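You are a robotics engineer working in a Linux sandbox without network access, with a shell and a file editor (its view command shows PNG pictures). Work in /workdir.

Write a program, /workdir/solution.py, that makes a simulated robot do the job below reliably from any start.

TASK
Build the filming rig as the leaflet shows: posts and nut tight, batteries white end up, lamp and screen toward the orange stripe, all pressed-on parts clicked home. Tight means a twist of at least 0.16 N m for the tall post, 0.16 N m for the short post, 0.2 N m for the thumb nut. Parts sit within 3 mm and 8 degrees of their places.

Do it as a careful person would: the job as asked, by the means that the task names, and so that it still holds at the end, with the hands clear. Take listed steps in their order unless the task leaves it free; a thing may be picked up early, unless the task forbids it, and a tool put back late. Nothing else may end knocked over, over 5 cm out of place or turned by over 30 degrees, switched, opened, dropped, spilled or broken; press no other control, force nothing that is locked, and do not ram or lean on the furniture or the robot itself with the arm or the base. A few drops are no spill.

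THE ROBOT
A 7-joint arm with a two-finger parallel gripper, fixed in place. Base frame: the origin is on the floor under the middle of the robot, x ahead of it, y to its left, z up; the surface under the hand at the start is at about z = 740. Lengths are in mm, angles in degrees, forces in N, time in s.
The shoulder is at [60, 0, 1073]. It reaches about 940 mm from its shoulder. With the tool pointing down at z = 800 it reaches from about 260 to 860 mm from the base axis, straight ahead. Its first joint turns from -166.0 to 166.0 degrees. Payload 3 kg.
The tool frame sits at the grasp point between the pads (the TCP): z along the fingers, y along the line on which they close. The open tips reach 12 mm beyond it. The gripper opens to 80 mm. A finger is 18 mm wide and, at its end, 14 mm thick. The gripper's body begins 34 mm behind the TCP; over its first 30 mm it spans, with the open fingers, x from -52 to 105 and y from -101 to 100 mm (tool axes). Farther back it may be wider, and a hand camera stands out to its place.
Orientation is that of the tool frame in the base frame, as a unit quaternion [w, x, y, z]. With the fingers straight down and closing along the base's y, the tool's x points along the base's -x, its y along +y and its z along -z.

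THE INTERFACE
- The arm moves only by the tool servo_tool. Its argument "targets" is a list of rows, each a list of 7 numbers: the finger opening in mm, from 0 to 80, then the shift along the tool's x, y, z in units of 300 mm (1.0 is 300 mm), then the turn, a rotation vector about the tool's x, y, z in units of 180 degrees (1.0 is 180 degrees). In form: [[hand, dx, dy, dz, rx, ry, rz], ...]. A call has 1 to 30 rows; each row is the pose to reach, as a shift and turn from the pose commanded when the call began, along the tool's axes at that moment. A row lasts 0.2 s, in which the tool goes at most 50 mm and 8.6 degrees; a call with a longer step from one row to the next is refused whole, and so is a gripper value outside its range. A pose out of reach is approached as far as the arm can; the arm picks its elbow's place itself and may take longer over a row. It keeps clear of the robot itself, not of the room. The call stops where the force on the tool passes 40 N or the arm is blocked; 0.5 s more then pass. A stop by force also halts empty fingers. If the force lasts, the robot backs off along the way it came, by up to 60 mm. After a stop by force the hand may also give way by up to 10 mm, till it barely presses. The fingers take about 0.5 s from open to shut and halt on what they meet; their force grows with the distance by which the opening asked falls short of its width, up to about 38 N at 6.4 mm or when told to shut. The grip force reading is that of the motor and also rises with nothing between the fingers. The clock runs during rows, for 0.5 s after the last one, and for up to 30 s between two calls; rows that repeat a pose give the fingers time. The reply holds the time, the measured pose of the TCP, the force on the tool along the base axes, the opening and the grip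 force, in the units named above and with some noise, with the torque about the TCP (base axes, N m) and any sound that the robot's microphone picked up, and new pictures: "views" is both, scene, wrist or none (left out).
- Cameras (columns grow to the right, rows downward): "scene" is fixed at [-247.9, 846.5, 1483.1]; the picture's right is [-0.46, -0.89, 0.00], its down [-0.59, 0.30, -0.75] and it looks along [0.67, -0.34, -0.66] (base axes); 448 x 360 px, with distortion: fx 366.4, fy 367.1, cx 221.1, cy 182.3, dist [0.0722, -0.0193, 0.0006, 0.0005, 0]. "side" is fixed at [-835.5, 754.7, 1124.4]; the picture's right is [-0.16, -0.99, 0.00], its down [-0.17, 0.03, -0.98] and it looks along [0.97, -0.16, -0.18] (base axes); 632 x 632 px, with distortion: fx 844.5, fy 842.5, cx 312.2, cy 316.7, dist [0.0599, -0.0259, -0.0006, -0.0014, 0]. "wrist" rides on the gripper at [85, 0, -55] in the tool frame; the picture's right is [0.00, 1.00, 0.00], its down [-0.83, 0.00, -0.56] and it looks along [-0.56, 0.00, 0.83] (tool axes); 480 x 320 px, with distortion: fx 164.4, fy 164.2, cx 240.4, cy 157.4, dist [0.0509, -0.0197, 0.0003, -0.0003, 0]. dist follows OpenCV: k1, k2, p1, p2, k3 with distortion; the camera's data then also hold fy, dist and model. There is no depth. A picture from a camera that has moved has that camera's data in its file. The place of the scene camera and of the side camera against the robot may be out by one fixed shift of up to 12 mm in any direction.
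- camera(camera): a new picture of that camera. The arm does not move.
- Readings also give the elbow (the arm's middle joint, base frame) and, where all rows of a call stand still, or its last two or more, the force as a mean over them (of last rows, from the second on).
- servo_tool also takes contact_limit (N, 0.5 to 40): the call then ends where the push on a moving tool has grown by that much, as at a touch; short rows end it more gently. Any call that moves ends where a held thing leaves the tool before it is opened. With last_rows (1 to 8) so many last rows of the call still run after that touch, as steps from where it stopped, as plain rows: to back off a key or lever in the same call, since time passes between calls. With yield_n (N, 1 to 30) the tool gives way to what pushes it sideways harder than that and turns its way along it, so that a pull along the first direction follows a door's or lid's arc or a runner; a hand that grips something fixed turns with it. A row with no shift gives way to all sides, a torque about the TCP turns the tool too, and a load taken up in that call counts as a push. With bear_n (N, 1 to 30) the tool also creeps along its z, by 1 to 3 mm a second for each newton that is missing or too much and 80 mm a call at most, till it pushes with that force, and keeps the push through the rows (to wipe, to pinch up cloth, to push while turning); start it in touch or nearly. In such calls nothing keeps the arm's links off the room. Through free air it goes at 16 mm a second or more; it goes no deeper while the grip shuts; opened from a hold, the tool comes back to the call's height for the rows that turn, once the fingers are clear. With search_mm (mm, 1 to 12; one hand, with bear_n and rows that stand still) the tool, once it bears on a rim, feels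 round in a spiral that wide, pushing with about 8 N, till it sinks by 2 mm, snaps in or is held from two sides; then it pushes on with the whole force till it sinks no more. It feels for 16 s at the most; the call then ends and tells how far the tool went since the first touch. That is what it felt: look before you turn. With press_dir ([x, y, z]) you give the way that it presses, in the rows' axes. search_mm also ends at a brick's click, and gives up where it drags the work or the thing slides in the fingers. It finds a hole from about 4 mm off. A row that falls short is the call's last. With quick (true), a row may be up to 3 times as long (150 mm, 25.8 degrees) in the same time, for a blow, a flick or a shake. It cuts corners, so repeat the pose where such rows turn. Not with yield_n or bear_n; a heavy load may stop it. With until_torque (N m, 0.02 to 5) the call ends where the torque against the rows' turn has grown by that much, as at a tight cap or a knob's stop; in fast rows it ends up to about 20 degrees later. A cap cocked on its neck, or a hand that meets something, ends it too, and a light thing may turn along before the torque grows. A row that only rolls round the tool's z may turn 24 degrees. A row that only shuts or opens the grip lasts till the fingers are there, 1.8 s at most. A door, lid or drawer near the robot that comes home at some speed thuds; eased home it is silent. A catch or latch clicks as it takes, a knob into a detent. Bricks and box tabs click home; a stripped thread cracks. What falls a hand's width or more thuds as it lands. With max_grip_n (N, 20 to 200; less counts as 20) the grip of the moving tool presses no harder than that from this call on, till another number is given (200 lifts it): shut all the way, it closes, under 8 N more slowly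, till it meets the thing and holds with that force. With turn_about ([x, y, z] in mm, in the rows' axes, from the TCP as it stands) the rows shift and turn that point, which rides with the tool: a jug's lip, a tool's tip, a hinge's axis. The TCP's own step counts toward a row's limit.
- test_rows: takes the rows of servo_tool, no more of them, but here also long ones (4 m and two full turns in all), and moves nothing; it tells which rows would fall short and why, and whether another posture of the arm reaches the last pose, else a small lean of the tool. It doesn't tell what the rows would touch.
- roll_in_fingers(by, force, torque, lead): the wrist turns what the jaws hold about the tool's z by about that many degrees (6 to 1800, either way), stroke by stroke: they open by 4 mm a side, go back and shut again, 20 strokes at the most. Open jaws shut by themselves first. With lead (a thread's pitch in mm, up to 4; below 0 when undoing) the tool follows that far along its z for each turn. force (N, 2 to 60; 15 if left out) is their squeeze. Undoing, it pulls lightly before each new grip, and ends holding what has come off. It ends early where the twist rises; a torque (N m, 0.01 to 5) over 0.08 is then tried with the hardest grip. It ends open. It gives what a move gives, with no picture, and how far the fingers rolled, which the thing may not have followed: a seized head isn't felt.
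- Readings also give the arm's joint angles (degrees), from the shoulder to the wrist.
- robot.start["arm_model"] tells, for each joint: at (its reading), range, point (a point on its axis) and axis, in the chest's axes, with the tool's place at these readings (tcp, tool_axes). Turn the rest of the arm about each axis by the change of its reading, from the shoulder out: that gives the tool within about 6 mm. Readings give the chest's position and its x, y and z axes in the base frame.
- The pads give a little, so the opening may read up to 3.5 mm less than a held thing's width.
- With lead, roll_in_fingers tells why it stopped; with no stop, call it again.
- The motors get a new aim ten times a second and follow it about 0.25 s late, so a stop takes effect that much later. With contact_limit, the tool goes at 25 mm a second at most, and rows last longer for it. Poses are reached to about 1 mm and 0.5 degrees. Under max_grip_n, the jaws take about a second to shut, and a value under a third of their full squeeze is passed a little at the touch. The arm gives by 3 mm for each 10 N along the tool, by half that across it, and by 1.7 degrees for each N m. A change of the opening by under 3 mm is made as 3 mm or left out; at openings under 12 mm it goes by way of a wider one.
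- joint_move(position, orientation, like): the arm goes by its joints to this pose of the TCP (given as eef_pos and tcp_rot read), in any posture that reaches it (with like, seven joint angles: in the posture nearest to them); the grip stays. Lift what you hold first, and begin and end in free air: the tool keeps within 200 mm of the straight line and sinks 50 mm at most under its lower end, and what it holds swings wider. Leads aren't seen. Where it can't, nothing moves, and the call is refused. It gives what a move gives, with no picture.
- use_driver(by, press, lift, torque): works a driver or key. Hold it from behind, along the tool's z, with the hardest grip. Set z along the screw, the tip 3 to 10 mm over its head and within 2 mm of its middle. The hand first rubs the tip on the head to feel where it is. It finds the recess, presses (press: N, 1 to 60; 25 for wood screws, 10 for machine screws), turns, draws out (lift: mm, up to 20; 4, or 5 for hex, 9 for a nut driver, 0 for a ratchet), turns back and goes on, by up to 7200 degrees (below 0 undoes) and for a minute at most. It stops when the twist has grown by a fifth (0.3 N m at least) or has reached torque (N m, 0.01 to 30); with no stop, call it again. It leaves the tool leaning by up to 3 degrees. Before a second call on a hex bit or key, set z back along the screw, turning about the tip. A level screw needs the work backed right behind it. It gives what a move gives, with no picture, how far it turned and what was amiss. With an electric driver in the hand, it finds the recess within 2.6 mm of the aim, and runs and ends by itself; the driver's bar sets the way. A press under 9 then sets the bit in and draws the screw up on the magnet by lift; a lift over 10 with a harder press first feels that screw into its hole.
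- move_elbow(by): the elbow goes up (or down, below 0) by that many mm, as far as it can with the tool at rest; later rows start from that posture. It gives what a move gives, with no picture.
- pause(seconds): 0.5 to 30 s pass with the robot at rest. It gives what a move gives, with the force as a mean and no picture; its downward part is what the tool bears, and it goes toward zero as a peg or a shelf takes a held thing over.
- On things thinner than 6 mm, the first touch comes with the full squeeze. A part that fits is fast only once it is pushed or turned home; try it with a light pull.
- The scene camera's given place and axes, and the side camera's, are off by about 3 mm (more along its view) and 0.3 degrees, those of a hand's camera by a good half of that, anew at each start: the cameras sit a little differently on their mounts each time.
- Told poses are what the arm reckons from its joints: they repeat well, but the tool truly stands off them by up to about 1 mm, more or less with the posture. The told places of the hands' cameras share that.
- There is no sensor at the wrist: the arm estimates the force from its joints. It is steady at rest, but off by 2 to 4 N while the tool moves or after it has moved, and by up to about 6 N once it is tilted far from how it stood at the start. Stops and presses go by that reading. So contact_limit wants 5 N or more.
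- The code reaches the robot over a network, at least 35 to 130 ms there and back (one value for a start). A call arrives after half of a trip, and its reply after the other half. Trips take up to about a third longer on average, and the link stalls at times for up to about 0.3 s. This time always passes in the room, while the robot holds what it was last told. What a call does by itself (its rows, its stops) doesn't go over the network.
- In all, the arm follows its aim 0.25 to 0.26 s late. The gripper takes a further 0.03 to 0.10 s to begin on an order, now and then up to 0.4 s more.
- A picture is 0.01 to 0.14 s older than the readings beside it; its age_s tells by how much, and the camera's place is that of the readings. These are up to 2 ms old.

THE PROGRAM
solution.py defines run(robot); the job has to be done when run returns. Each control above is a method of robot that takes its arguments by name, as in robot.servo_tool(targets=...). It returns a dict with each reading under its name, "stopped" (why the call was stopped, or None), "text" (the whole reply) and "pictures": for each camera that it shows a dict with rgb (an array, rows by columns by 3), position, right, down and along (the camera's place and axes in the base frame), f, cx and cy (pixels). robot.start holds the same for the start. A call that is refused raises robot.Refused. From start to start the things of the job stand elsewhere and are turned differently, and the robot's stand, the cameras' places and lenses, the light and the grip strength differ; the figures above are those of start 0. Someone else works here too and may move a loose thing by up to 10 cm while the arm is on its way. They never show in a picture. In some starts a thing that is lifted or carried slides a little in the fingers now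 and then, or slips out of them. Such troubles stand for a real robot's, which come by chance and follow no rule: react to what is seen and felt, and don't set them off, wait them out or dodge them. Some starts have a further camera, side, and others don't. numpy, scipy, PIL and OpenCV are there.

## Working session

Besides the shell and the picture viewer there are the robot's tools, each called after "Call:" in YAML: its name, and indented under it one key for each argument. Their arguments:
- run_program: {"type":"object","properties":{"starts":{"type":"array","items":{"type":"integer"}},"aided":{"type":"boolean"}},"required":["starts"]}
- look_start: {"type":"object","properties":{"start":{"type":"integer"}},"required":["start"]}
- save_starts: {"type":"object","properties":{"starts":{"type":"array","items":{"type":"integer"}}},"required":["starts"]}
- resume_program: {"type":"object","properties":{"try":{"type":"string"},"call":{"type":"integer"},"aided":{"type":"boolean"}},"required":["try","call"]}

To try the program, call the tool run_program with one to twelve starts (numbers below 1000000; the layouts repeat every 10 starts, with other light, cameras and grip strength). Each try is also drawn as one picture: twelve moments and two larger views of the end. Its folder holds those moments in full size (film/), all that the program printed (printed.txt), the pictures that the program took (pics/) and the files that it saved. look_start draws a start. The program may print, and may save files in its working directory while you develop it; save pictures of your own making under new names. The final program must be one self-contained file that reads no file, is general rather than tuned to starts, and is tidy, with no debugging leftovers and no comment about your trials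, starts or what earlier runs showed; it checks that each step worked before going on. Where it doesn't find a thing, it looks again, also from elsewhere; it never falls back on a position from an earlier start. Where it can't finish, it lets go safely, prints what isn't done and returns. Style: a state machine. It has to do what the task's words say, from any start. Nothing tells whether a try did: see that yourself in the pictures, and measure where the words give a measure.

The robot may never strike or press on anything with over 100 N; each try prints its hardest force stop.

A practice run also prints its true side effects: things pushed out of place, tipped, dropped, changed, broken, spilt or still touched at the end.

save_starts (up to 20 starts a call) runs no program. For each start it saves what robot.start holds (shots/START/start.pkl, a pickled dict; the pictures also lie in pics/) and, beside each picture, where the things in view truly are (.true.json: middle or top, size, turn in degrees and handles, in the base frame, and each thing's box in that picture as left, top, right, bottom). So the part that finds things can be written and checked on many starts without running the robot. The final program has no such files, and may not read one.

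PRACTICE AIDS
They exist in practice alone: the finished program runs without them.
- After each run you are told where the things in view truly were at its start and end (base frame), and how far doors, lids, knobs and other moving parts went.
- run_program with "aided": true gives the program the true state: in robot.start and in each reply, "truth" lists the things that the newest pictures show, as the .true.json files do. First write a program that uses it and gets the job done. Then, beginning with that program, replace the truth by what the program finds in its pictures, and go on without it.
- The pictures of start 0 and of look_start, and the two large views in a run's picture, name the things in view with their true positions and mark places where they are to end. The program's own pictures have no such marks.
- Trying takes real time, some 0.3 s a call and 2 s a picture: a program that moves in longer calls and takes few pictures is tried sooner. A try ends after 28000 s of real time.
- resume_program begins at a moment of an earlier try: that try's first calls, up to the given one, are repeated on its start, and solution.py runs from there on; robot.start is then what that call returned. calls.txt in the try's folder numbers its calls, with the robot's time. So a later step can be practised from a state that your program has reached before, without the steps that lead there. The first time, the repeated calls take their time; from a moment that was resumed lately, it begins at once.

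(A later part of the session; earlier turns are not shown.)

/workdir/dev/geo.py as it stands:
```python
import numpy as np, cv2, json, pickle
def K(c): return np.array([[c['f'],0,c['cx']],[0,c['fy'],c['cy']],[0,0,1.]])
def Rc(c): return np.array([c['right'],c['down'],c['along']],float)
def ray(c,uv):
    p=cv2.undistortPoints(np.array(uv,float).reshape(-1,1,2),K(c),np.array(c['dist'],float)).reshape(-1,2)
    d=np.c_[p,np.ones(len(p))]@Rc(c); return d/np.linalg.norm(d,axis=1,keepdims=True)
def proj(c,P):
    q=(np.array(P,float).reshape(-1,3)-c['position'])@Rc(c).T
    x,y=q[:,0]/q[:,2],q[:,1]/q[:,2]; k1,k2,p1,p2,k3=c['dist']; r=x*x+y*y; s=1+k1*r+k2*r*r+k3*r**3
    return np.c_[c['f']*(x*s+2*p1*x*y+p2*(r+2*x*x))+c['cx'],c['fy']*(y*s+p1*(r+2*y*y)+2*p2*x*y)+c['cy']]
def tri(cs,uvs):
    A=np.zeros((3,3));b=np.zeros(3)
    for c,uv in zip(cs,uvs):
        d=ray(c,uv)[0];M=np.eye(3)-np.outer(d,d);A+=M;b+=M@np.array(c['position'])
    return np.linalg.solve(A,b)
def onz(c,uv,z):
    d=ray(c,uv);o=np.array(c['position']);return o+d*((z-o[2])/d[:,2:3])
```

View /workdir/pics/a.png

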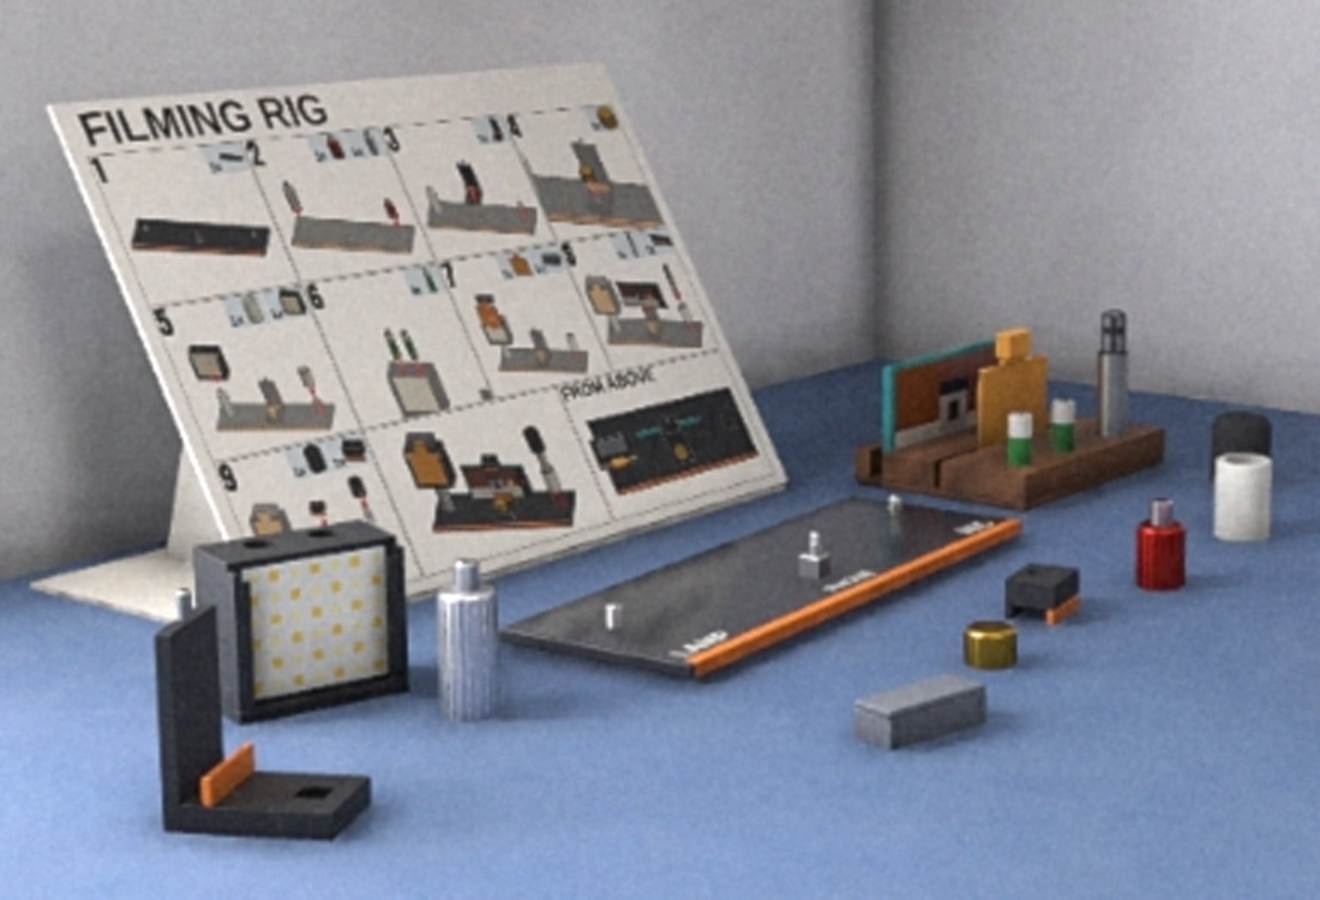

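```bash
cd /workdir; python3 -c "
import sys;sys.path.insert(0,'dev')
from geo import *
s=pickle.load(open('shots/7/start.pkl','rb'))['pictures']
a=cv2.resize(s['scene']['rgb'][:,:,::-1],None,fx=2,fy=2,interpolation=cv2.INTER_CUBIC)
b=cv2.resize(s['side']['rgb'][:,:,::-1],None,fx=1,fy=1,interpolation=cv2.INTER_CUBIC)
o=np.zeros((720,896+632,3),np.uint8);o[:,:896]=a;o[:632,896:]=b
cv2.imwrite('pics/a.png',o)
import glob
for n in (7,17):
  T={}
  for f in glob.glob(f'shots/{n}/pics/*.true.json'):
    for t in json.load(open(f))['things']: T[t['name']]=t['centre']
  print(T)
"
```

```text
{'rig plate': [660.0, 150.0, 757.0], 'phone cradle': [604.0, 525.0, 788.0], 'smartphone': [804.0, -194.0, 781.0], 'microphone': [751.0, -285.0, 795.0], 'lamp filter': [763.0, -219.0, 790.0], 'battery': [720.0, -233.0, 770.0], 'tall post': [602.0, 363.0, 776.0], 'short post': [386.0, 18.0, 764.0], 'thumb nut': [475.0, 265.0, 749.0], 'video lamp': [675.0, 383.0, 777.0], 'battery cover': [497.0, 347.0, 749.0], 'top clamp': [542.0, 236.0, 751.0], 'microphone holder': [536.0, -109.0, 762.0], 'windscreen': [410.0, -151.0, 762.0], 'parts block': [763.0, -219.0, 752.0]}
{'rig plate': [660.0, 150.0, 757.0], 'phone cradle': [604.0, 525.0, 788.0], 'smartphone': [804.0, -194.0, 781.0], 'microphone': [751.0, -285.0, 795.0], 'lamp filter': [763.0, -219.0, 790.0], 'battery': [720.0, -233.0, 770.0], 'tall post': [602.0, 363.0, 776.0], 'short post': [386.0, 18.0, 764.0], 'thumb nut': [475.0, 265.0, 749.0], 'video lamp': [675.0, 383.0, 777.0], 'battery cover': [497.0, 347.0, 749.0], 'top clamp': [542.0, 236.0, 751.0], 'microphone holder': [536.0, -109.0, 762.0], 'windscreen': [410.0, -151.0, 762.0]}
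```

View /workdir/pics/a.png

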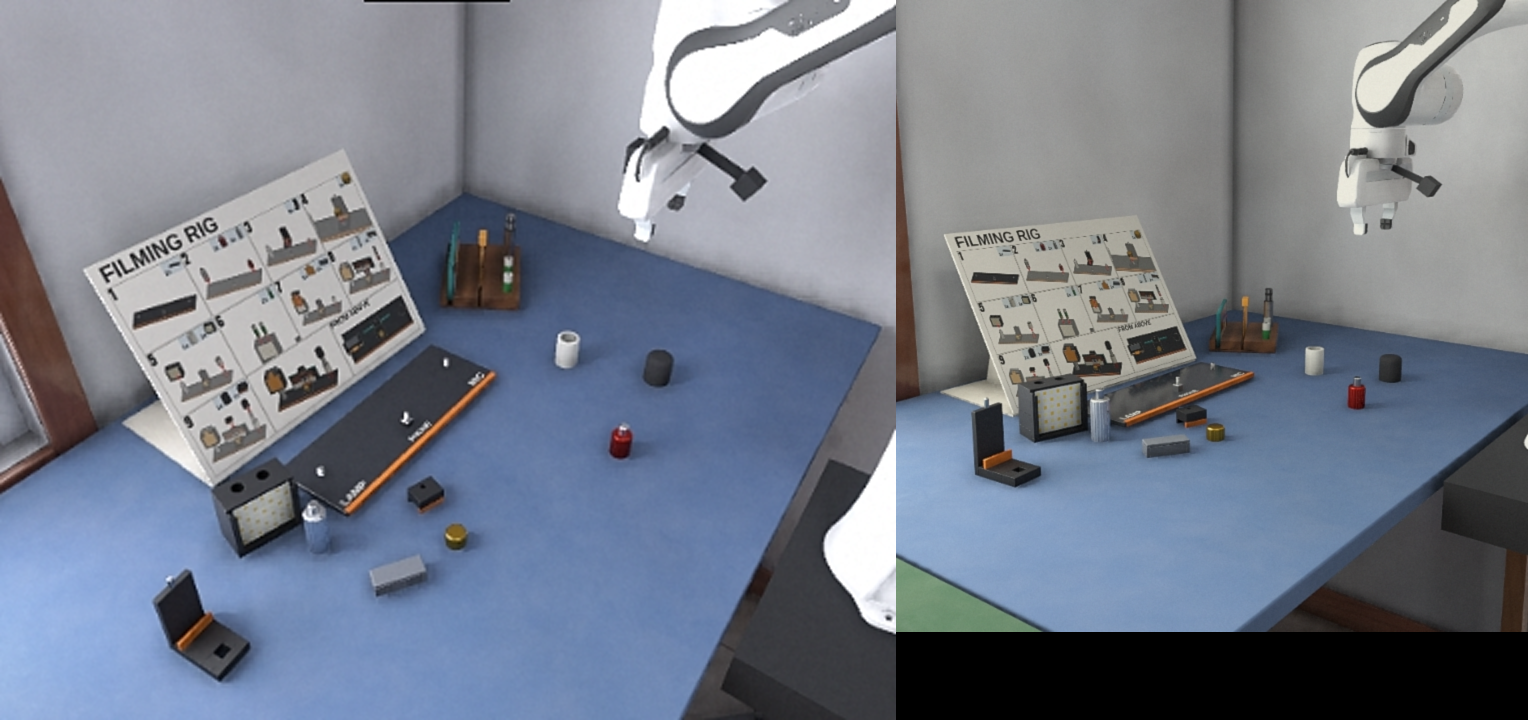

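```bash
cd /workdir; python3 -c "
import sys;sys.path.insert(0,'dev')
from geo import *
s=pickle.load(open('shots/7/start.pkl','rb'))['pictures']
for a,b in [((42,134),(49,234)),((172,74.5),(241,216)),((212.5,165),(300,360))]: print(tri([s['scene'],s['side']],[a,b]))
print(onz(s['scene'],[(105,243),(212.5,165)],745))
"
cat > dev/mo.py <<'E'
import numpy as np, pickle, time
from scipy.spatial.transform import Rotation as Rot
def quat_R(q): return Rot.from_quat([q[1],q[2],q[3],q[0]]).as_matrix()
def R_quat(R): q=Rot.from_matrix(R).as_quat(); return [float(q[3]),float(q[0]),float(q[1]),float(q[2])]
def Rz(a): return Rot.from_euler('z',a,degrees=True).as_matrix()
def Ry(a): return Rot.from_euler('y',a,degrees=True).as_matrix()
def Rx(a): return Rot.from_euler('x',a,degrees=True).as_matrix()
DOWN=np.diag([-1.,1,-1])
def tool(head,lean=0): return Rz(head)@Ry(-lean)@DOWN
CAM=np.array([85.,0,-55]); CAMDIR=np.array([-.5615,0,.8275])
class Arm:
    def __init__(s,robot):
        s.robot=robot; s.hand=80; s.n=0; s.take(robot.start); s.hand=robot.start['width']
    def take(s,r):
        s.r=r; s.p=np.array(r['eef_pos'],float); s.R=quat_R(r['tcp_rot']); return r
    def rows(s,p,R,hand,step=45,rstep=8,hold=0):
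        d=s.R.T@(np.array(p,float)-s.p); v=Rot.from_matrix(s.R.T@R).as_rotvec(degrees=True)
        n=max(1,int(np.ceil(max(np.linalg.norm(d)/step,np.linalg.norm(v)/rstep))))
        rows=[[float(hand),*map(float,d*k/n/300),*map(float,v*k/n/180)] for k in range(1,n+1)]
        return rows+[rows[-1]]*hold
    def go(s,p=None,R=None,hand=None,step=45,rstep=8,hold=0,**kw):
        p=s.p if p is None else p; R=s.R if R is None else R
        if hand is not None: s.hand=hand
        while True:
            rows=s.rows(p,R,s.hand,step,rstep,hold)
            r=s.take(s.robot.servo_tool(targets=rows[:30],**kw))
            if r['stopped'] or len(rows)<=30: return r
    def snap(s,name,cam='wrist'):
        r=s.take(s.robot.camera(camera=cam))
        pickle.dump({k:v for k,v in r.items()},open(name+'.pkl','wb')); return r['pictures'][cam]
    def say(s,tag=''):
        print(tag,s.r['text'].replace('\n',' | '),'STOP:',s.r['stopped'])
    def look(s,target,head,lean,dist,name,hand=80):
        R=tool(head,lean); c=np.array(target,float)-R@CAMDIR*dist; p=c-R@CAM
        s.go(p,R,hand,hold=2); e=np.linalg.norm(s.p-p)
        if e>3 or s.r['stopped']: s.say(name+' short %.1f'%e)
        return s.snap(name)
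E
cat > solution.py <<'E'
import sys,os,time; sys.path.insert(0,'/workdir/dev')
from mo import *
def run(robot):
    print(os.getcwd(), dir(robot))
    a=Arm(robot)
    print(robot.start['truth'])
    print(robot.test_rows(targets=[[80,-2,0,0.5,0,0,0]]))
    t=time.time()
    a.go([600,150,1050],tool(0)); a.say()
    a.snap('over'); a.say()
    print(time.time()-t)
E
```

```text
[ 929.52558106  367.10406448 1008.83157687]
[ 912.36108846  -56.08168411 1006.65347502]
[761.68438378 -49.04960928 744.19863575]
[[778.12721405 373.64911299 745.        ]
 [757.48733642 -51.38098892 745.        ]]
```

Call:
run_program:
  starts: [7]
  aided: true

```text
start 7: the program crashed; ended at 0 s after 2 calls; force stops 0; side effects: none; picture: runs/003_start7/film.png
truly, at the start (base frame, mm): rig plate middle [660.0, 150.0, 757.0], turned -90.0 degrees; phone cradle middle [604.0, 525.0, 788.0], turned -86.0 degrees; smartphone middle [804.0, -194.0, 781.0], turned -59.0 degrees; microphone middle [751.0, -285.0, 795.0], turned -59.0 degrees; lamp filter middle [763.0, -219.0, 790.0], turned -59.0 degrees; battery middle [694.0, -191.0, 770.0], turned -59.0 degrees; battery middle [720.0, -233.0, 770.0], turned -59.0 degrees; tall post middle [602.0, 363.0, 776.0], turned 99.0 degrees; short post middle [386.0, 18.0, 764.0], turned 84.0 degrees; thumb nut middle [475.0, 265.0, 749.0], turned 78.0 degrees; video lamp middle [675.0, 383.0, 777.0], turned -106.0 degrees; battery cover middle [497.0, 347.0, 749.0], turned -123.0 degrees; top clamp middle [542.0, 236.0, 751.0], turned -107.0 degrees; microphone holder middle [536.0, -109.0, 762.0], turned -85.0 degrees; windscreen middle [410.0, -151.0, 762.0], turned -70.0 degrees; parts block middle [763.0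, -219.0, 752.0], turned -59.0 degrees
truly, at the end (base frame, mm): rig plate middle [660.0, 150.0, 757.0], turned -90.0 degrees; phone cradle middle [604.0, 525.0, 788.0], turned -86.0 degrees; smartphone middle [804.0, -194.0, 781.0], turned -59.0 degrees; microphone middle [751.0, -285.0, 795.0], turned -59.0 degrees; lamp filter middle [763.0, -219.0, 790.0], turned -59.0 degrees; battery middle [694.0, -191.0, 770.0], turned -59.0 degrees; battery middle [720.0, -233.0, 770.0], turned -59.0 degrees; tall post middle [602.0, 363.0, 776.0], turned 99.0 degrees; short post middle [386.0, 18.0, 764.0], turned 84.0 degrees; thumb nut middle [475.0, 265.0, 749.0], turned 78.0 degrees; video lamp middle [675.0, 383.0, 777.0], turned -106.0 degrees; battery cover middle [497.0, 347.0, 749.0], turned -123.0 degrees; top clamp middle [542.0, 236.0, 751.0], turned -107.0 degrees; microphone holder middle [536.0, -109.0, 762.0], turned -85.0 degrees; windscreen middle [410.0, -151.0, 762.0], turned -70.0 degrees; parts block middle [763.0, -219.0, 752.0], turned -59.0 degrees
: 0, 'foot_top_z': [746.0, 845.0]}, {'name': 'lamp filter', 'centre': [763.0, -219.0, 790.0], 'size': [76.0, 12.0, 88.0], 'yaw': -59.0, 'tilt': 0, 'foot_top_z': [746.0, 834.0]}, {'name': 'battery', 'centre': [694.0, -191.0, 770.0], 'size': [14.0, 14.0, 49.0], 'yaw': -59.0, 'tilt': 0, 'foot_top_z': [746.0, 795.0]}, {'name': 'battery', 'centre': [720.0, -233.0, 770.0], 'size': [14.0, 14.0, 49.0], 'yaw': -59.0, 'tilt': 0, 'foot_top_z': [746.0, 795.0]}, {'name': 'tall post', 'centre': [602.0, 363.0, 776.0], 'size': [26.0, 26.0, 73.0], 'yaw': 99.0, 'tilt': 0, 'foot_top_z': [740.0, 813.0]}, {'name': 'short post', 'centre': [386.0, 18.0, 764.0], 'size': [26.0, 26.0, 48.0], 'yaw': 84.0, 'tilt': 0, 'foot_top_z':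 [740.0, 788.0]}, {'name': 'thumb nut', 'centre': [475.0, 265.0, 749.0], 'size': [25.0, 25.0, 19.0], 'yaw': 78.0, 'tilt': 0, 'foot_top_z': [740.0, 759.0]}, {'name': 'video lamp', 'centre': [675.0, 383.0, 777.0], 'size': [84.0, 48.0, 75.0], 'yaw': -106.0, 'tilt': 0, 'foot_top_z': [740.0, 815.0]}, {'name': 'battery cover', 'centre': [497.0, 347.0, 749.0], 'size': [60.0, 24.0, 18.0], 'yaw': -123.0, 'tilt': 0, 'foot_top_z': [740.0, 758.0]}, {'name': 'top clamp', 'centre': [542.0, 236.0, 751.0], 'size': [36.0, 28.0, 22.0], 'yaw': -107.0, 'tilt': 0, 'foot_top_z': [740.0, 762.0]}, {'name': 'microphone holder', 'centre': [536.0, -109.0, 762.0], 'size': [32.0, 32.0, 45.0], 'yaw': -85.0, 'tilt': 0, 'foot_top_z': [740.0, 785.0]}, {'name': 'windscreen', 'centre': [410.0, -151.0, 762.0], 'size': [38.0, 38.0, 44.0], 'yaw': -70.0, 'tilt': 0, 'foot_top_z': [740.0, 784.0]}, {'name': 'parts block', 'centre': [763.0, -219.0, 752.0], 'size': [170.0, 130.0, 24.0], 'yaw': -59.0, 'tilt': 0, 'foot_top_z': [740.0, 764.0]}], 'pictures': {}}
Traceback (most recent call last):
  File "solution.py", line 9, in run
    a.go([600,150,1050],tool(0)); a.say()
    ~~~~^^^^^^^^^^^^^^^^^^^^^^^^
  File "/workdir/dev/mo.py", line 26, in go
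    r=s.take(s.robot.servo_tool(targets=rows[:30],**kw))
             ~~~~~~~~~~~~~~~~~~^^^^^^^^^^^^^^^^^^^^^^^^
Refused: 80.2 is not a number from 0 to 80
```

```bash
cd /workdir; sed -i "s/s.hand=robot.start\['width'\]/s.hand=min(80,robot.start['width'])/" dev/mo.py; head -c 1500 runs/003_start7/printed.txt; echo; grep -o "'text': '[^']*'" runs/003_start7/printed.txt
cat > solution.py <<'E'
import sys,os,time; sys.path.insert(0,'/workdir/dev')
from mo import *
def run(robot):
    a=Arm(robot)
    T={t['name']:t for t in robot.start['truth']}
    t=time.time()
    a.go([500,150,1050],tool(0)); a.say()
    a.snap('over'); a.say()
    TL=np.array([930,367,1009.]);TR=np.array([912,-56,1007.]);BL=np.array([778,374,745.])
    L=lambda u,v: TL+(TR-TL)*u+(BL-TL)*v
    a.look(L(.5,.5),-2.3,26,230,'leaf')
    for v in (.28,.56,.8):
        for u in ((.13,.38,.62,.87) if v!=.56 else (.87,.62,.38,.13)):
            a.look(L(u,v),-2.3,26 if v<.7 else 15,135,'leaf_%d_%d'%(v*100,u*100))
    a.go([600,150,1000],tool(0)); a.say()
    print(time.time()-t)
E
```

```text
/workdir/runs/003_start7 ['Refused', '__class__', '__delattr__', '__dict__', '__dir__', '__doc__', '__eq__', '__firstlineno__', '__format__', '__ge__', '__getattr__', '__getattribute__', '__getstate__', '__gt__', '__hash__', '__init__', '__init_subclass__', '__le__', '__lt__', '__module__', '__ne__', '__new__', '__reduce__', '__reduce_ex__', '__repr__', '__setattr__', '__sizeof__', '__static_attributes__', '__str__', '__subclasshook__', '__weakref__', '_answer', '_n', 'start']
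[{'name': 'rig plate', 'centre': [660.0, 150.0, 757.0], 'size': [330.0, 120.0, 34.0], 'yaw': -90.0, 'tilt': 0, 'foot_top_z': [740.0, 774.0]}, {'name': 'phone cradle', 'centre': [604.0, 525.0, 788.0], 'size': [44.0, 72.0, 96.0], 'yaw': -86.0, 'tilt': 0, 'foot_top_z': [740.0, 835.0]}, {'name': 'smartphone', 'centre': [804.0, -194.0, 781.0], 'size': [147.0, 8.0, 71.0], 'yaw': -59.0, 'tilt': 0, 'foot_top_z': [746.0, 817.0]}, {'name': 'microphone', 'centre': [751.0, -285.0, 795.0], 'size': [20.0, 20.0, 99.0], 'yaw': -59.0, 'tilt': 0, 'foot_top_z': [746.0, 845.0]}, {'name': 'lamp filter', 'centre': [763.0, -219.0, 790.0], 'size': [76.0, 12.0, 88.0], 'yaw': -59.0, 'tilt': 0, 'foot_top_z': [746.0, 834.0]}, {'name': 'battery', 'centre': [694.0, -191.0, 770.0], 'size': [14.0, 14.0, 49.0], 'yaw': -59.0, 'tilt': 0, 'foot_top_z': [746.0, 795.0]}, {'name': 'battery', 'centre': [720.0, -233.0, 770.0], 'size': [14.0, 14.0, 49.0], 'yaw': -59.0, 'tilt': 0, 'foot_top_z': [746.0, 795.0]}, {'name': 'tall post', 'centre': [6
'text': 'would fall short: row 1 (row 1: the arm is stretched; short by 190.0 mm and 0.0 degrees; no clear posture reaches the last pose from here)'
```

Call:
run_program:
  starts: [7]
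  aided: true

```text
start 7: the program crashed; ended at 2 s after 2 calls; force stops 0; side effects: none; picture: runs/004_start7/film.png
truly, at the start (base frame, mm): rig plate middle [660.0, 150.0, 757.0], turned -90.0 degrees; phone cradle middle [604.0, 525.0, 788.0], turned -86.0 degrees; smartphone middle [804.0, -194.0, 781.0], turned -59.0 degrees; microphone middle [751.0, -285.0, 795.0], turned -59.0 degrees; lamp filter middle [763.0, -219.0, 790.0], turned -59.0 degrees; battery middle [694.0, -191.0, 770.0], turned -59.0 degrees; battery middle [720.0, -233.0, 770.0], turned -59.0 degrees; tall post middle [602.0, 363.0, 776.0], turned 99.0 degrees; short post middle [386.0, 18.0, 764.0], turned 84.0 degrees; thumb nut middle [475.0, 265.0, 749.0], turned 78.0 degrees; video lamp middle [675.0, 383.0, 777.0], turned -106.0 degrees; battery cover middle [497.0, 347.0, 749.0], turned -123.0 degrees; top clamp middle [542.0, 236.0, 751.0], turned -107.0 degrees; microphone holder middle [536.0, -109.0, 762.0], turned -85.0 degrees; windscreen middle [410.0, -151.0, 762.0], turned -70.0 degrees; parts block middle [763.0, -219.0, 752.0], turned -59.0 degrees
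truly, at the end (base frame, mm): rig plate middle [660.0, 150.0, 757.0], turned -90.0 degrees; phone cradle middle [604.0, 525.0, 788.0], turned -86.0 degrees; smartphone middle [804.0, -194.0, 781.0], turned -59.0 degrees; microphone middle [751.0, -285.0, 795.0], turned -59.0 degrees; lamp filter middle [763.0, -219.0, 790.0], turned -59.0 degrees; battery middle [694.0, -191.0, 770.0], turned -59.0 degrees; battery middle [720.0, -233.0, 770.0], turned -59.0 degrees; tall post middle [602.0, 363.0, 776.0], turned 99.0 degrees; short post middle [386.0, 18.0, 764.0], turned 84.0 degrees; thumb nut middle [475.0, 265.0, 749.0], turned 78.0 degrees; video lamp middle [675.0, 383.0, 777.0], turned -106.0 degrees; battery cover middle [497.0, 347.0, 749.0], turned -123.0 degrees; top clamp middle [542.0, 236.0, 751.0], turned -107.0 degrees; microphone holder middle [536.0, -109.0, 762.0], turned -85.0 degrees; windscreen middle [410.0, -151.0, 762.0], turned -70.0 degrees; leaflet middle [859.0, 162.0, 873.0], turned -92.0 degrees
 time: 2.0 | eef_pos: [498.7, 150.8, 1050.2] | tcp_rot: [-0.001, 0.001, 1.0, -0.002] | contact_force: [-1.7, 0.2, -0.3] | moment: [0.01, -0.16, -0.02] | width: 80.2 | gripper_force: 0.1 | joint angles: [10.9, -13.0, 7.9, 136.1, 1.9, 56.8, 17.6] | elbow: [67.0, 12.9, 1399.0] | joints allow a turn about the tool's z of: [100.0, -230.0] | chest position: [0.1, 0.0, 1072.9] | chest axes: [[1.0, 0.0, 0.0], [0.0, 1.0, 0.0], [0.0, 0.0, 1.0]] STOP: None
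Traceback (most recent call last):
  File "solution.py", line 8, in run
    a.snap('over'); a.say()
    ~~~~~~^^^^^^^^
  File "/workdir/dev/mo.py", line 29, in snap
    r=s.take(s.robot.camera(camera=cam))
  File "/workdir/dev/mo.py", line 15, in take
    s.r=r; s.p=np.array(r['eef_pos'],float); s.R=quat_R(r['tcp_rot']); return r
                        ~^^^^^^^^^^^
KeyError: 'eef_pos'
```

```bash
cd /workdir; sed -i "s/r=s.take(s.robot.camera(camera=cam))/r={**s.r,**s.robot.camera(camera=cam)}/" dev/mo.py; cat runs/004_start7/calls.txt; ls runs/004_start7 runs/004_start7/*/
```

```text
1 2.0 s servo_tool
2 2.0 s camera
runs/004_start7:
calls.txt
film
film.png
pics
printed.txt
solution.py

runs/004_start7/film/:
00_0s.png
01_0s.png
02_0s.png
03_0s.png
04_0s.png
05_0s.png
06_2s.png
07_2s.png
08_2s.png
09_2s.png
10_2s.png
11_2s.png

runs/004_start7/pics/:
000_scene.json
000_scene.png
000_side.json
000_side.png
000_wrist.json
000_wrist.png
002_wrist.json
002_wrist.png
```

Call:
run_program:
  starts: [7]
  aided: true

```text
start 7: the program ran to its end; ended at 26 s after 29 calls; force stops 0; side effects: none; picture: runs/005_start7/film.png
truly, at the start (base frame, mm): rig plate middle [660.0, 150.0, 757.0], turned -90.0 degrees; phone cradle middle [604.0, 525.0, 788.0], turned -86.0 degrees; smartphone middle [804.0, -194.0, 781.0], turned -59.0 degrees; microphone middle [751.0, -285.0, 795.0], turned -59.0 degrees; lamp filter middle [763.0, -219.0, 790.0], turned -59.0 degrees; battery middle [694.0, -191.0, 770.0], turned -59.0 degrees; battery middle [720.0, -233.0, 770.0], turned -59.0 degrees; tall post middle [602.0, 363.0, 776.0], turned 99.0 degrees; short post middle [386.0, 18.0, 764.0], turned 84.0 degrees; thumb nut middle [475.0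, 265.0, 749.0], turned 78.0 degrees; video lamp middle [675.0, 383.0, 777.0], turned -106.0 degrees; battery cover middle [497.0, 347.0, 749.0], turned -123.0 degrees; top clamp middle [542.0, 236.0, 751.0], turned -107.0 degrees; microphone holder middle [536.0, -109.0, 762.0], turned -85.0 degrees; windscreen middle [410.0, -151.0, 762.0], turned -70.0 degrees; parts block middle [763.0, -219.0, 752.0], turned -59.0 degrees
truly, at the end (base frame, mm): rig plate middle [660.0, 150.0, 757.0], turned -90.0 degrees; phone cradle middle [604.0, 525.0, 788.0], turned -86.0 degrees; smartphone middle [804.0, -194.0, 781.0], turned -59.0 degrees; microphone middle [751.0, -285.0, 795.0], turned -59.0 degrees; lamp filter middle [763.0, -219.0, 790.0], turned -59.0 degrees; battery middle [694.0, -191.0, 770.0], turned -59.0 degrees; battery middle [720.0, -233.0, 770.0], turned -59.0 degrees; tall post middle [602.0, 363.0, 776.0], turned 99.0 degrees; short post middle [386.0, 18.0, 764.0], turned 84.0 degrees; thumb nut middle [475.0, 265.0, 749.0], turned 78.0 degrees; video lamp middle [675.0, 383.0, 777.0], turned -106.0 degrees; battery cover middle [497.0, 347.0, 749.0], turned -123.0 degrees; top clamp middle [542.0, 236.0, 751.0], turned -107.0 degrees; microphone holder middle [536.0, -109.0, 762.0], turned -85.0 degrees; windscreen middle [410.0, -151.0, 762.0], turned -70.0 degrees; leaflet middle [859.0, 162.0, 873.0], turned -92.0 degrees
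 time: 2.1 | eef_pos: [499.3, 150.3, 1050.0] | tcp_rot: [0.0, 0.001, 1.0, -0.001] | contact_force: [-1.1, -0.8, -0.8] | moment: [0.12, -0.09, 0.03] | width: 80.2 | gripper_force: 0.1 | joint angles: [10.8, -12.9, 7.8, 136.1, 2.0, 56.7, 17.4] | elbow: [67.0, 13.1, 1398.9] | joints allow a turn about the tool's z of: [100.0, -230.0] | chest position: [0.1, 0.0, 1072.9] | chest axes: [[1.0, 0.0001, 0.0], [-0.0001, 1.0, 0.0], [0.0, 0.0, 1.0]] STOP: None
 time: 2.1 | eef_pos: [499.3, 150.3, 1050.0] | tcp_rot: [0.0, 0.001, 1.0, -0.001] | contact_force: [-1.1, -0.8, -0.8] | moment: [0.12, -0.09, 0.03] | width: 80.2 | gripper_force: 0.1 | joint angles: [10.8, -12.9, 7.8, 136.1, 2.0, 56.7, 17.4] | elbow: [67.0, 13.1, 1398.9] | joints allow a turn about the tool's z of: [100.0, -230.0] | chest position: [0.1, 0.0, 1072.9] | chest axes: [[1.0, 0.0001, 0.0], [-0.0001, 1.0, 0.0], [0.0, 0.0, 1.0]] STOP: None
 time: 26.3 | eef_pos: [600.1, 150.6, 1000.1] | tcp_rot: [0.003, 0.001, 1.0, -0.001] | contact_force: [-0.2, -1.3, -1.8] | moment: [0.15, -0.17, -0.03] | width: 80.2 | gripper_force: 0.0 | joint angles: [3.3, 6.7, 12.6, 121.4, -2.1, 51.8, 17.2] | elbow: [176.2, 25.0, 1377.0] | joints allow a turn about the tool's z of: [100.0, -230.0] | chest position: [0.2, 0.0, 1072.9] | chest axes: [[1.0, 0.0, -0.0001], [0.0, 1.0, 0.0], [0.0001, 0.0, 1.0]] STOP: None
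10.273999452590942
```

```bash
cd /workdir; cat > dev/leaf.py <<'E'
import sys;sys.path.insert(0,'dev')
from geo import *
d='runs/005_start7/'
TL=np.array([930,367,1009.]);TR=np.array([912,-56,1007.]);BL=np.array([778,374,745.])
def view(name,u0,u1,v0,v1,W):
    c=pickle.load(open(d+name+'.pkl','rb'))['pictures']['wrist']
    H=int(W*(v1-v0)*305/((u1-u0)*423))
    u,v=np.meshgrid(np.linspace(u0,u1,W),np.linspace(v0,v1,H))
    P=TL+(TR-TL)*u[...,None]+(BL-TL)*v[...,None]
    q=proj(c,P).reshape(H,W,2).astype(np.float32)
    return cv2.remap(c['rgb'][:,:,::-1],q[...,0],q[...,1],cv2.INTER_CUBIC)
rows=[]
for v,(v0,v1) in zip((28,56,80),((.08,.42),(.37,.71),(.66,1.0))):
    rows.append(np.hstack([view('leaf_%d_%d'%(v,u),u/100-.135,u/100+.135,v0,v1,480)[:430] for u in (13,38,62,87)]))
cv2.imwrite('pics/leaf.png',np.vstack(rows))
E
python3 dev/leaf.py
```

```text
(no output)
```

View /workdir/pics/leaf.png

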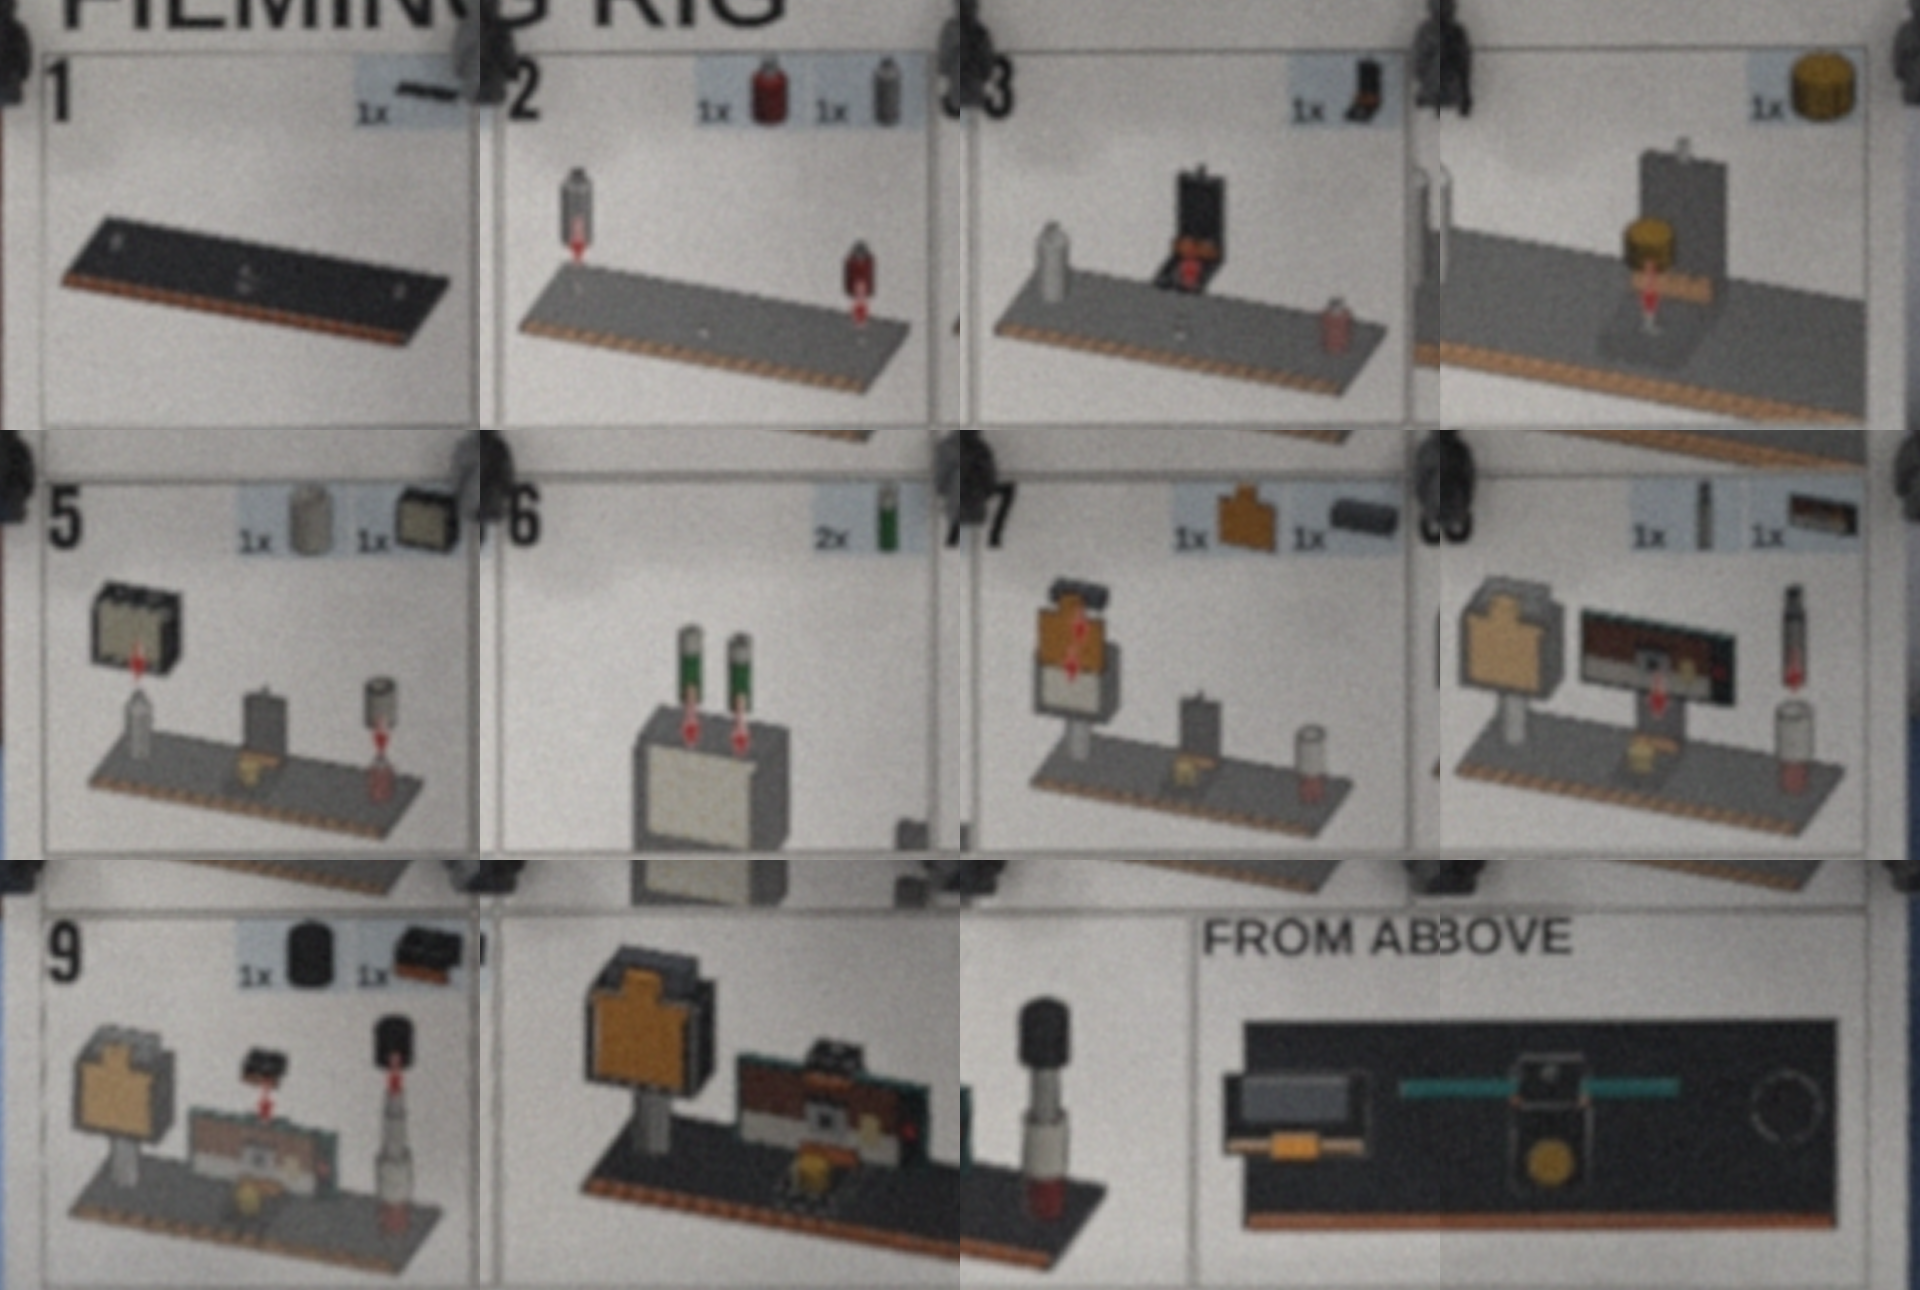

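```bash
cd /workdir; cat > solution.py <<'E'
import sys,os,time; sys.path.insert(0,'/workdir/dev')
from mo import *
def run(robot):
    a=Arm(robot)
    T={t['name']:t for t in robot.start['truth']}
    def view(name,c,head,lean,dist,zmin):
        R=tool(head,lean); p=np.array(c,float)-R@CAMDIR*dist-R@CAM
        print(name,p.round())
        a.go([a.p[0],a.p[1],max(a.p[2],890)])
        a.go([p[0],p[1],max(p[2],890)],R)
        a.go(p,R,hold=2)
        if np.linalg.norm(a.p-p)>3 or a.r['stopped']: a.say('short')
        a.snap(name)
    def around(key,c,heads,dist,lean=0):
        for h in heads: view('%s_%d'%(key,h),c,h,lean,dist,0)
    a.go([500,150,1000],tool(0))
    P=np.array([660,150,748.])
    for k,y in (('studL',135),('studC',0),('studR',-135)):
        around(k,P+[0,y,10],(0,-70,70) if k!='studL' else (0,-30),125 if k!='studL' else 165)
    around('block',[763,-219,790],(-60,-20,30,-100),170)
    around('holder',[536,-109,775],(0,90),115)
    around('wind',[410,-151,775],(0,90),115)
    around('short',[386,18,775],(0,90),115)
    around('clamp',[542,236,755],(-17,-62,28,73,140),110)
    around('nut',[475,265,752],(0,90),110)
    around('cover',[497,347,752],(-33,12,57,100),110)
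    around('tall',[602,363,800],(0,60),120)
    around('lamp',[675,383,795],(-16,29,74,120),140)
    around('cradle',[604,525,790],(4,49,94,140),160)
    a.go([a.p[0],a.p[1],950])
E
```

```text
(no output)
```

Call:
run_program:
  starts: [7]
  aided: true

```text
start 7: the program ran to its end; ended at 201 s after 158 calls; force stops 0; side effects: none; picture: runs/006_start7/film.png
truly, at the start (base frame, mm): rig plate middle [660.0, 150.0, 757.0], turned -90.0 degrees; phone cradle middle [604.0, 525.0, 788.0], turned -86.0 degrees; smartphone middle [804.0, -194.0, 781.0], turned -59.0 degrees; microphone middle [751.0, -285.0, 795.0], turned -59.0 degrees; lamp filter middle [763.0, -219.0, 790.0], turned -59.0 degrees; battery middle [694.0, -191.0, 770.0], turned -59.0 degrees; battery middle [720.0, -233.0, 770.0], turned -59.0 degrees; tall post middle [602.0, 363.0, 776.0], turned 99.0 degrees; short post middle [386.0, 18.0, 764.0], turned 84.0 degrees; thumb nut middle [475.0, 265.0, 749.0], turned 78.0 degrees; video lamp middle [675.0, 383.0, 777.0], turned -106.0 degrees; battery cover middle [497.0, 347.0, 749.0], turned -123.0 degrees; top clamp middle [542.0, 236.0, 751.0], turned -107.0 degrees; microphone holder middle [536.0, -109.0, 762.0], turned -85.0 degrees; windscreen middle [410.0, -151.0, 762.0], turned -70.0 degrees; parts block middle [763.0, -219.0, 752.0], turned -59.0 degrees
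truly, at the end (base frame, mm): rig plate middle [660.0, 150.0, 757.0], turned -90.0 degrees; phone cradle middle [604.0, 525.0, 788.0], turned -86.0 degrees; smartphone middle [804.0, -194.0, 781.0], turned -59.0 degrees; microphone middle [751.0, -285.0, 795.0], turned -59.0 degrees; lamp filter middle [763.0, -219.0, 790.0], turned -59.0 degrees; battery middle [694.0, -191.0, 770.0], turned -59.0 degrees; battery middle [720.0, -233.0, 770.0], turned -59.0 degrees; tall post middle [602.0, 363.0, 776.0], turned 99.0 degrees; short post middle [386.0, 18.0, 764.0], turned 84.0 degrees; thumb nut middle [475.0, 265.0, 749.0], turned 78.0 degrees; video lamp middle [675.0, 383.0, 777.0], turned -106.0 degrees; battery cover middle [497.0, 347.0, 749.0], turned -123.0 degrees; top clamp middle [542.0, 236.0, 751.0], turned -107.0 degrees; microphone holder middle [536.0, -109.0, 762.0], turned -85.0 degrees; windscreen middle [410.0, -151.0, 762.0], turned -70.0 degrees; rice spoon middle [455.0, 826.0, 747.0], turned -90.0 degrees
studL_0 [652. 285. 840.]
studL_-30 [653. 289. 840.]
studC_0 [675. 150. 806.]
studC_-70 [665. 136. 806.]
studC_70 [665. 164. 806.]
studR_0 [675.  15. 806.]
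studR_-70 [665.   1. 806.]
studR_70 [665.  29. 806.]
block_-60 [ 758. -210.  876.]
block_-20 [ 753. -215.  876.]
block_30 [ 754. -224.  876.]
block_-100 [ 765. -209.  876.]
holder_0 [ 556. -109.  815.]
holder_90 [536. -89. 815.]
wind_0 [ 430. -151.  815.]
wind_90 [ 410. -131.  815.]
short_0 [406.  18. 815.]
short_90 [386.  38. 815.]
clamp_-17 [564. 229. 791.]
clamp_-62 [553. 215. 791.]
clamp_28 [563. 247. 791.]
clamp_73 [549. 258. 791.]
clamp_140 [524. 251. 791.]
nut_0 [498. 265. 788.]
nut_90 [475. 288. 788.]
cover_-33 [516. 334. 788.]
cover_12 [520. 352. 788.]
cover_57 [510. 366. 788.]
cover_100 [493. 370. 788.]
tall_0 [620. 363. 844.]
tall_60 [611. 378. 844.]
lamp_-16 [681. 381. 856.]
lamp_29 [681. 386. 856.]
lamp_74 [677. 389. 856.]
lamp_120 [672. 389. 856.]
cradle_4 [599. 525. 867.]
cradle_49 [601. 521. 867.]
cradle_94 [604. 520. 867.]
cradle_140 [608. 522. 867.]
```

```bash
cd /workdir; cat > dev/mont.py <<'E'
import sys,glob,pickle,cv2,numpy as np
def load(f):
    if f.endswith('.png'): return cv2.imread(f)
    r=pickle.load(open(f,'rb')); return np.ascontiguousarray(r['pictures']['wrist']['rgb'][:,:,::-1])
def mont(files,out,box=None,s=2,cols=4,gamma=1.0):
    ims=[]
    for f in files:
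        im=load(f)
        if box: im=im[box[1]:box[3],box[0]:box[2]]
        im=cv2.resize(im,None,fx=s,fy=s,interpolation=cv2.INTER_CUBIC)
        if gamma!=1: im=(255*(im/255.)**gamma).astype(np.uint8)
        cv2.putText(im,f.split('/')[-1][:-4],(4,16),0,.55,(0,255,255),1); ims.append(im)
    while len(ims)%cols: ims.append(ims[0]*0)
    cv2.imwrite(out,np.vstack([np.hstack(ims[i:i+cols]) for i in range(0,len(ims),cols)]))
if __name__=='__main__':
    box=eval(sys.argv[1]); s=float(sys.argv[2]); cols=int(sys.argv[3]); g=float(sys.argv[4])
    mont(sys.argv[5:],'/workdir/pics/m.png',box,s,cols,g)
E
d=runs/006_start7; python3 dev/mont.py None 2 2 0.8 $d/studC_0.pkl $d/studC_70.pkl $d/block_-60.pkl $d/block_30.pkl; cp pics/m.png pics/m1.png
python3 dev/mont.py "(180,105,300,215)" 4 4 0.6 $d/clamp_*.pkl $d/cover_*.pkl $d/nut_0.pkl $d/short_0.pkl $d/studR_0.pkl
```

```text
(no output)
```

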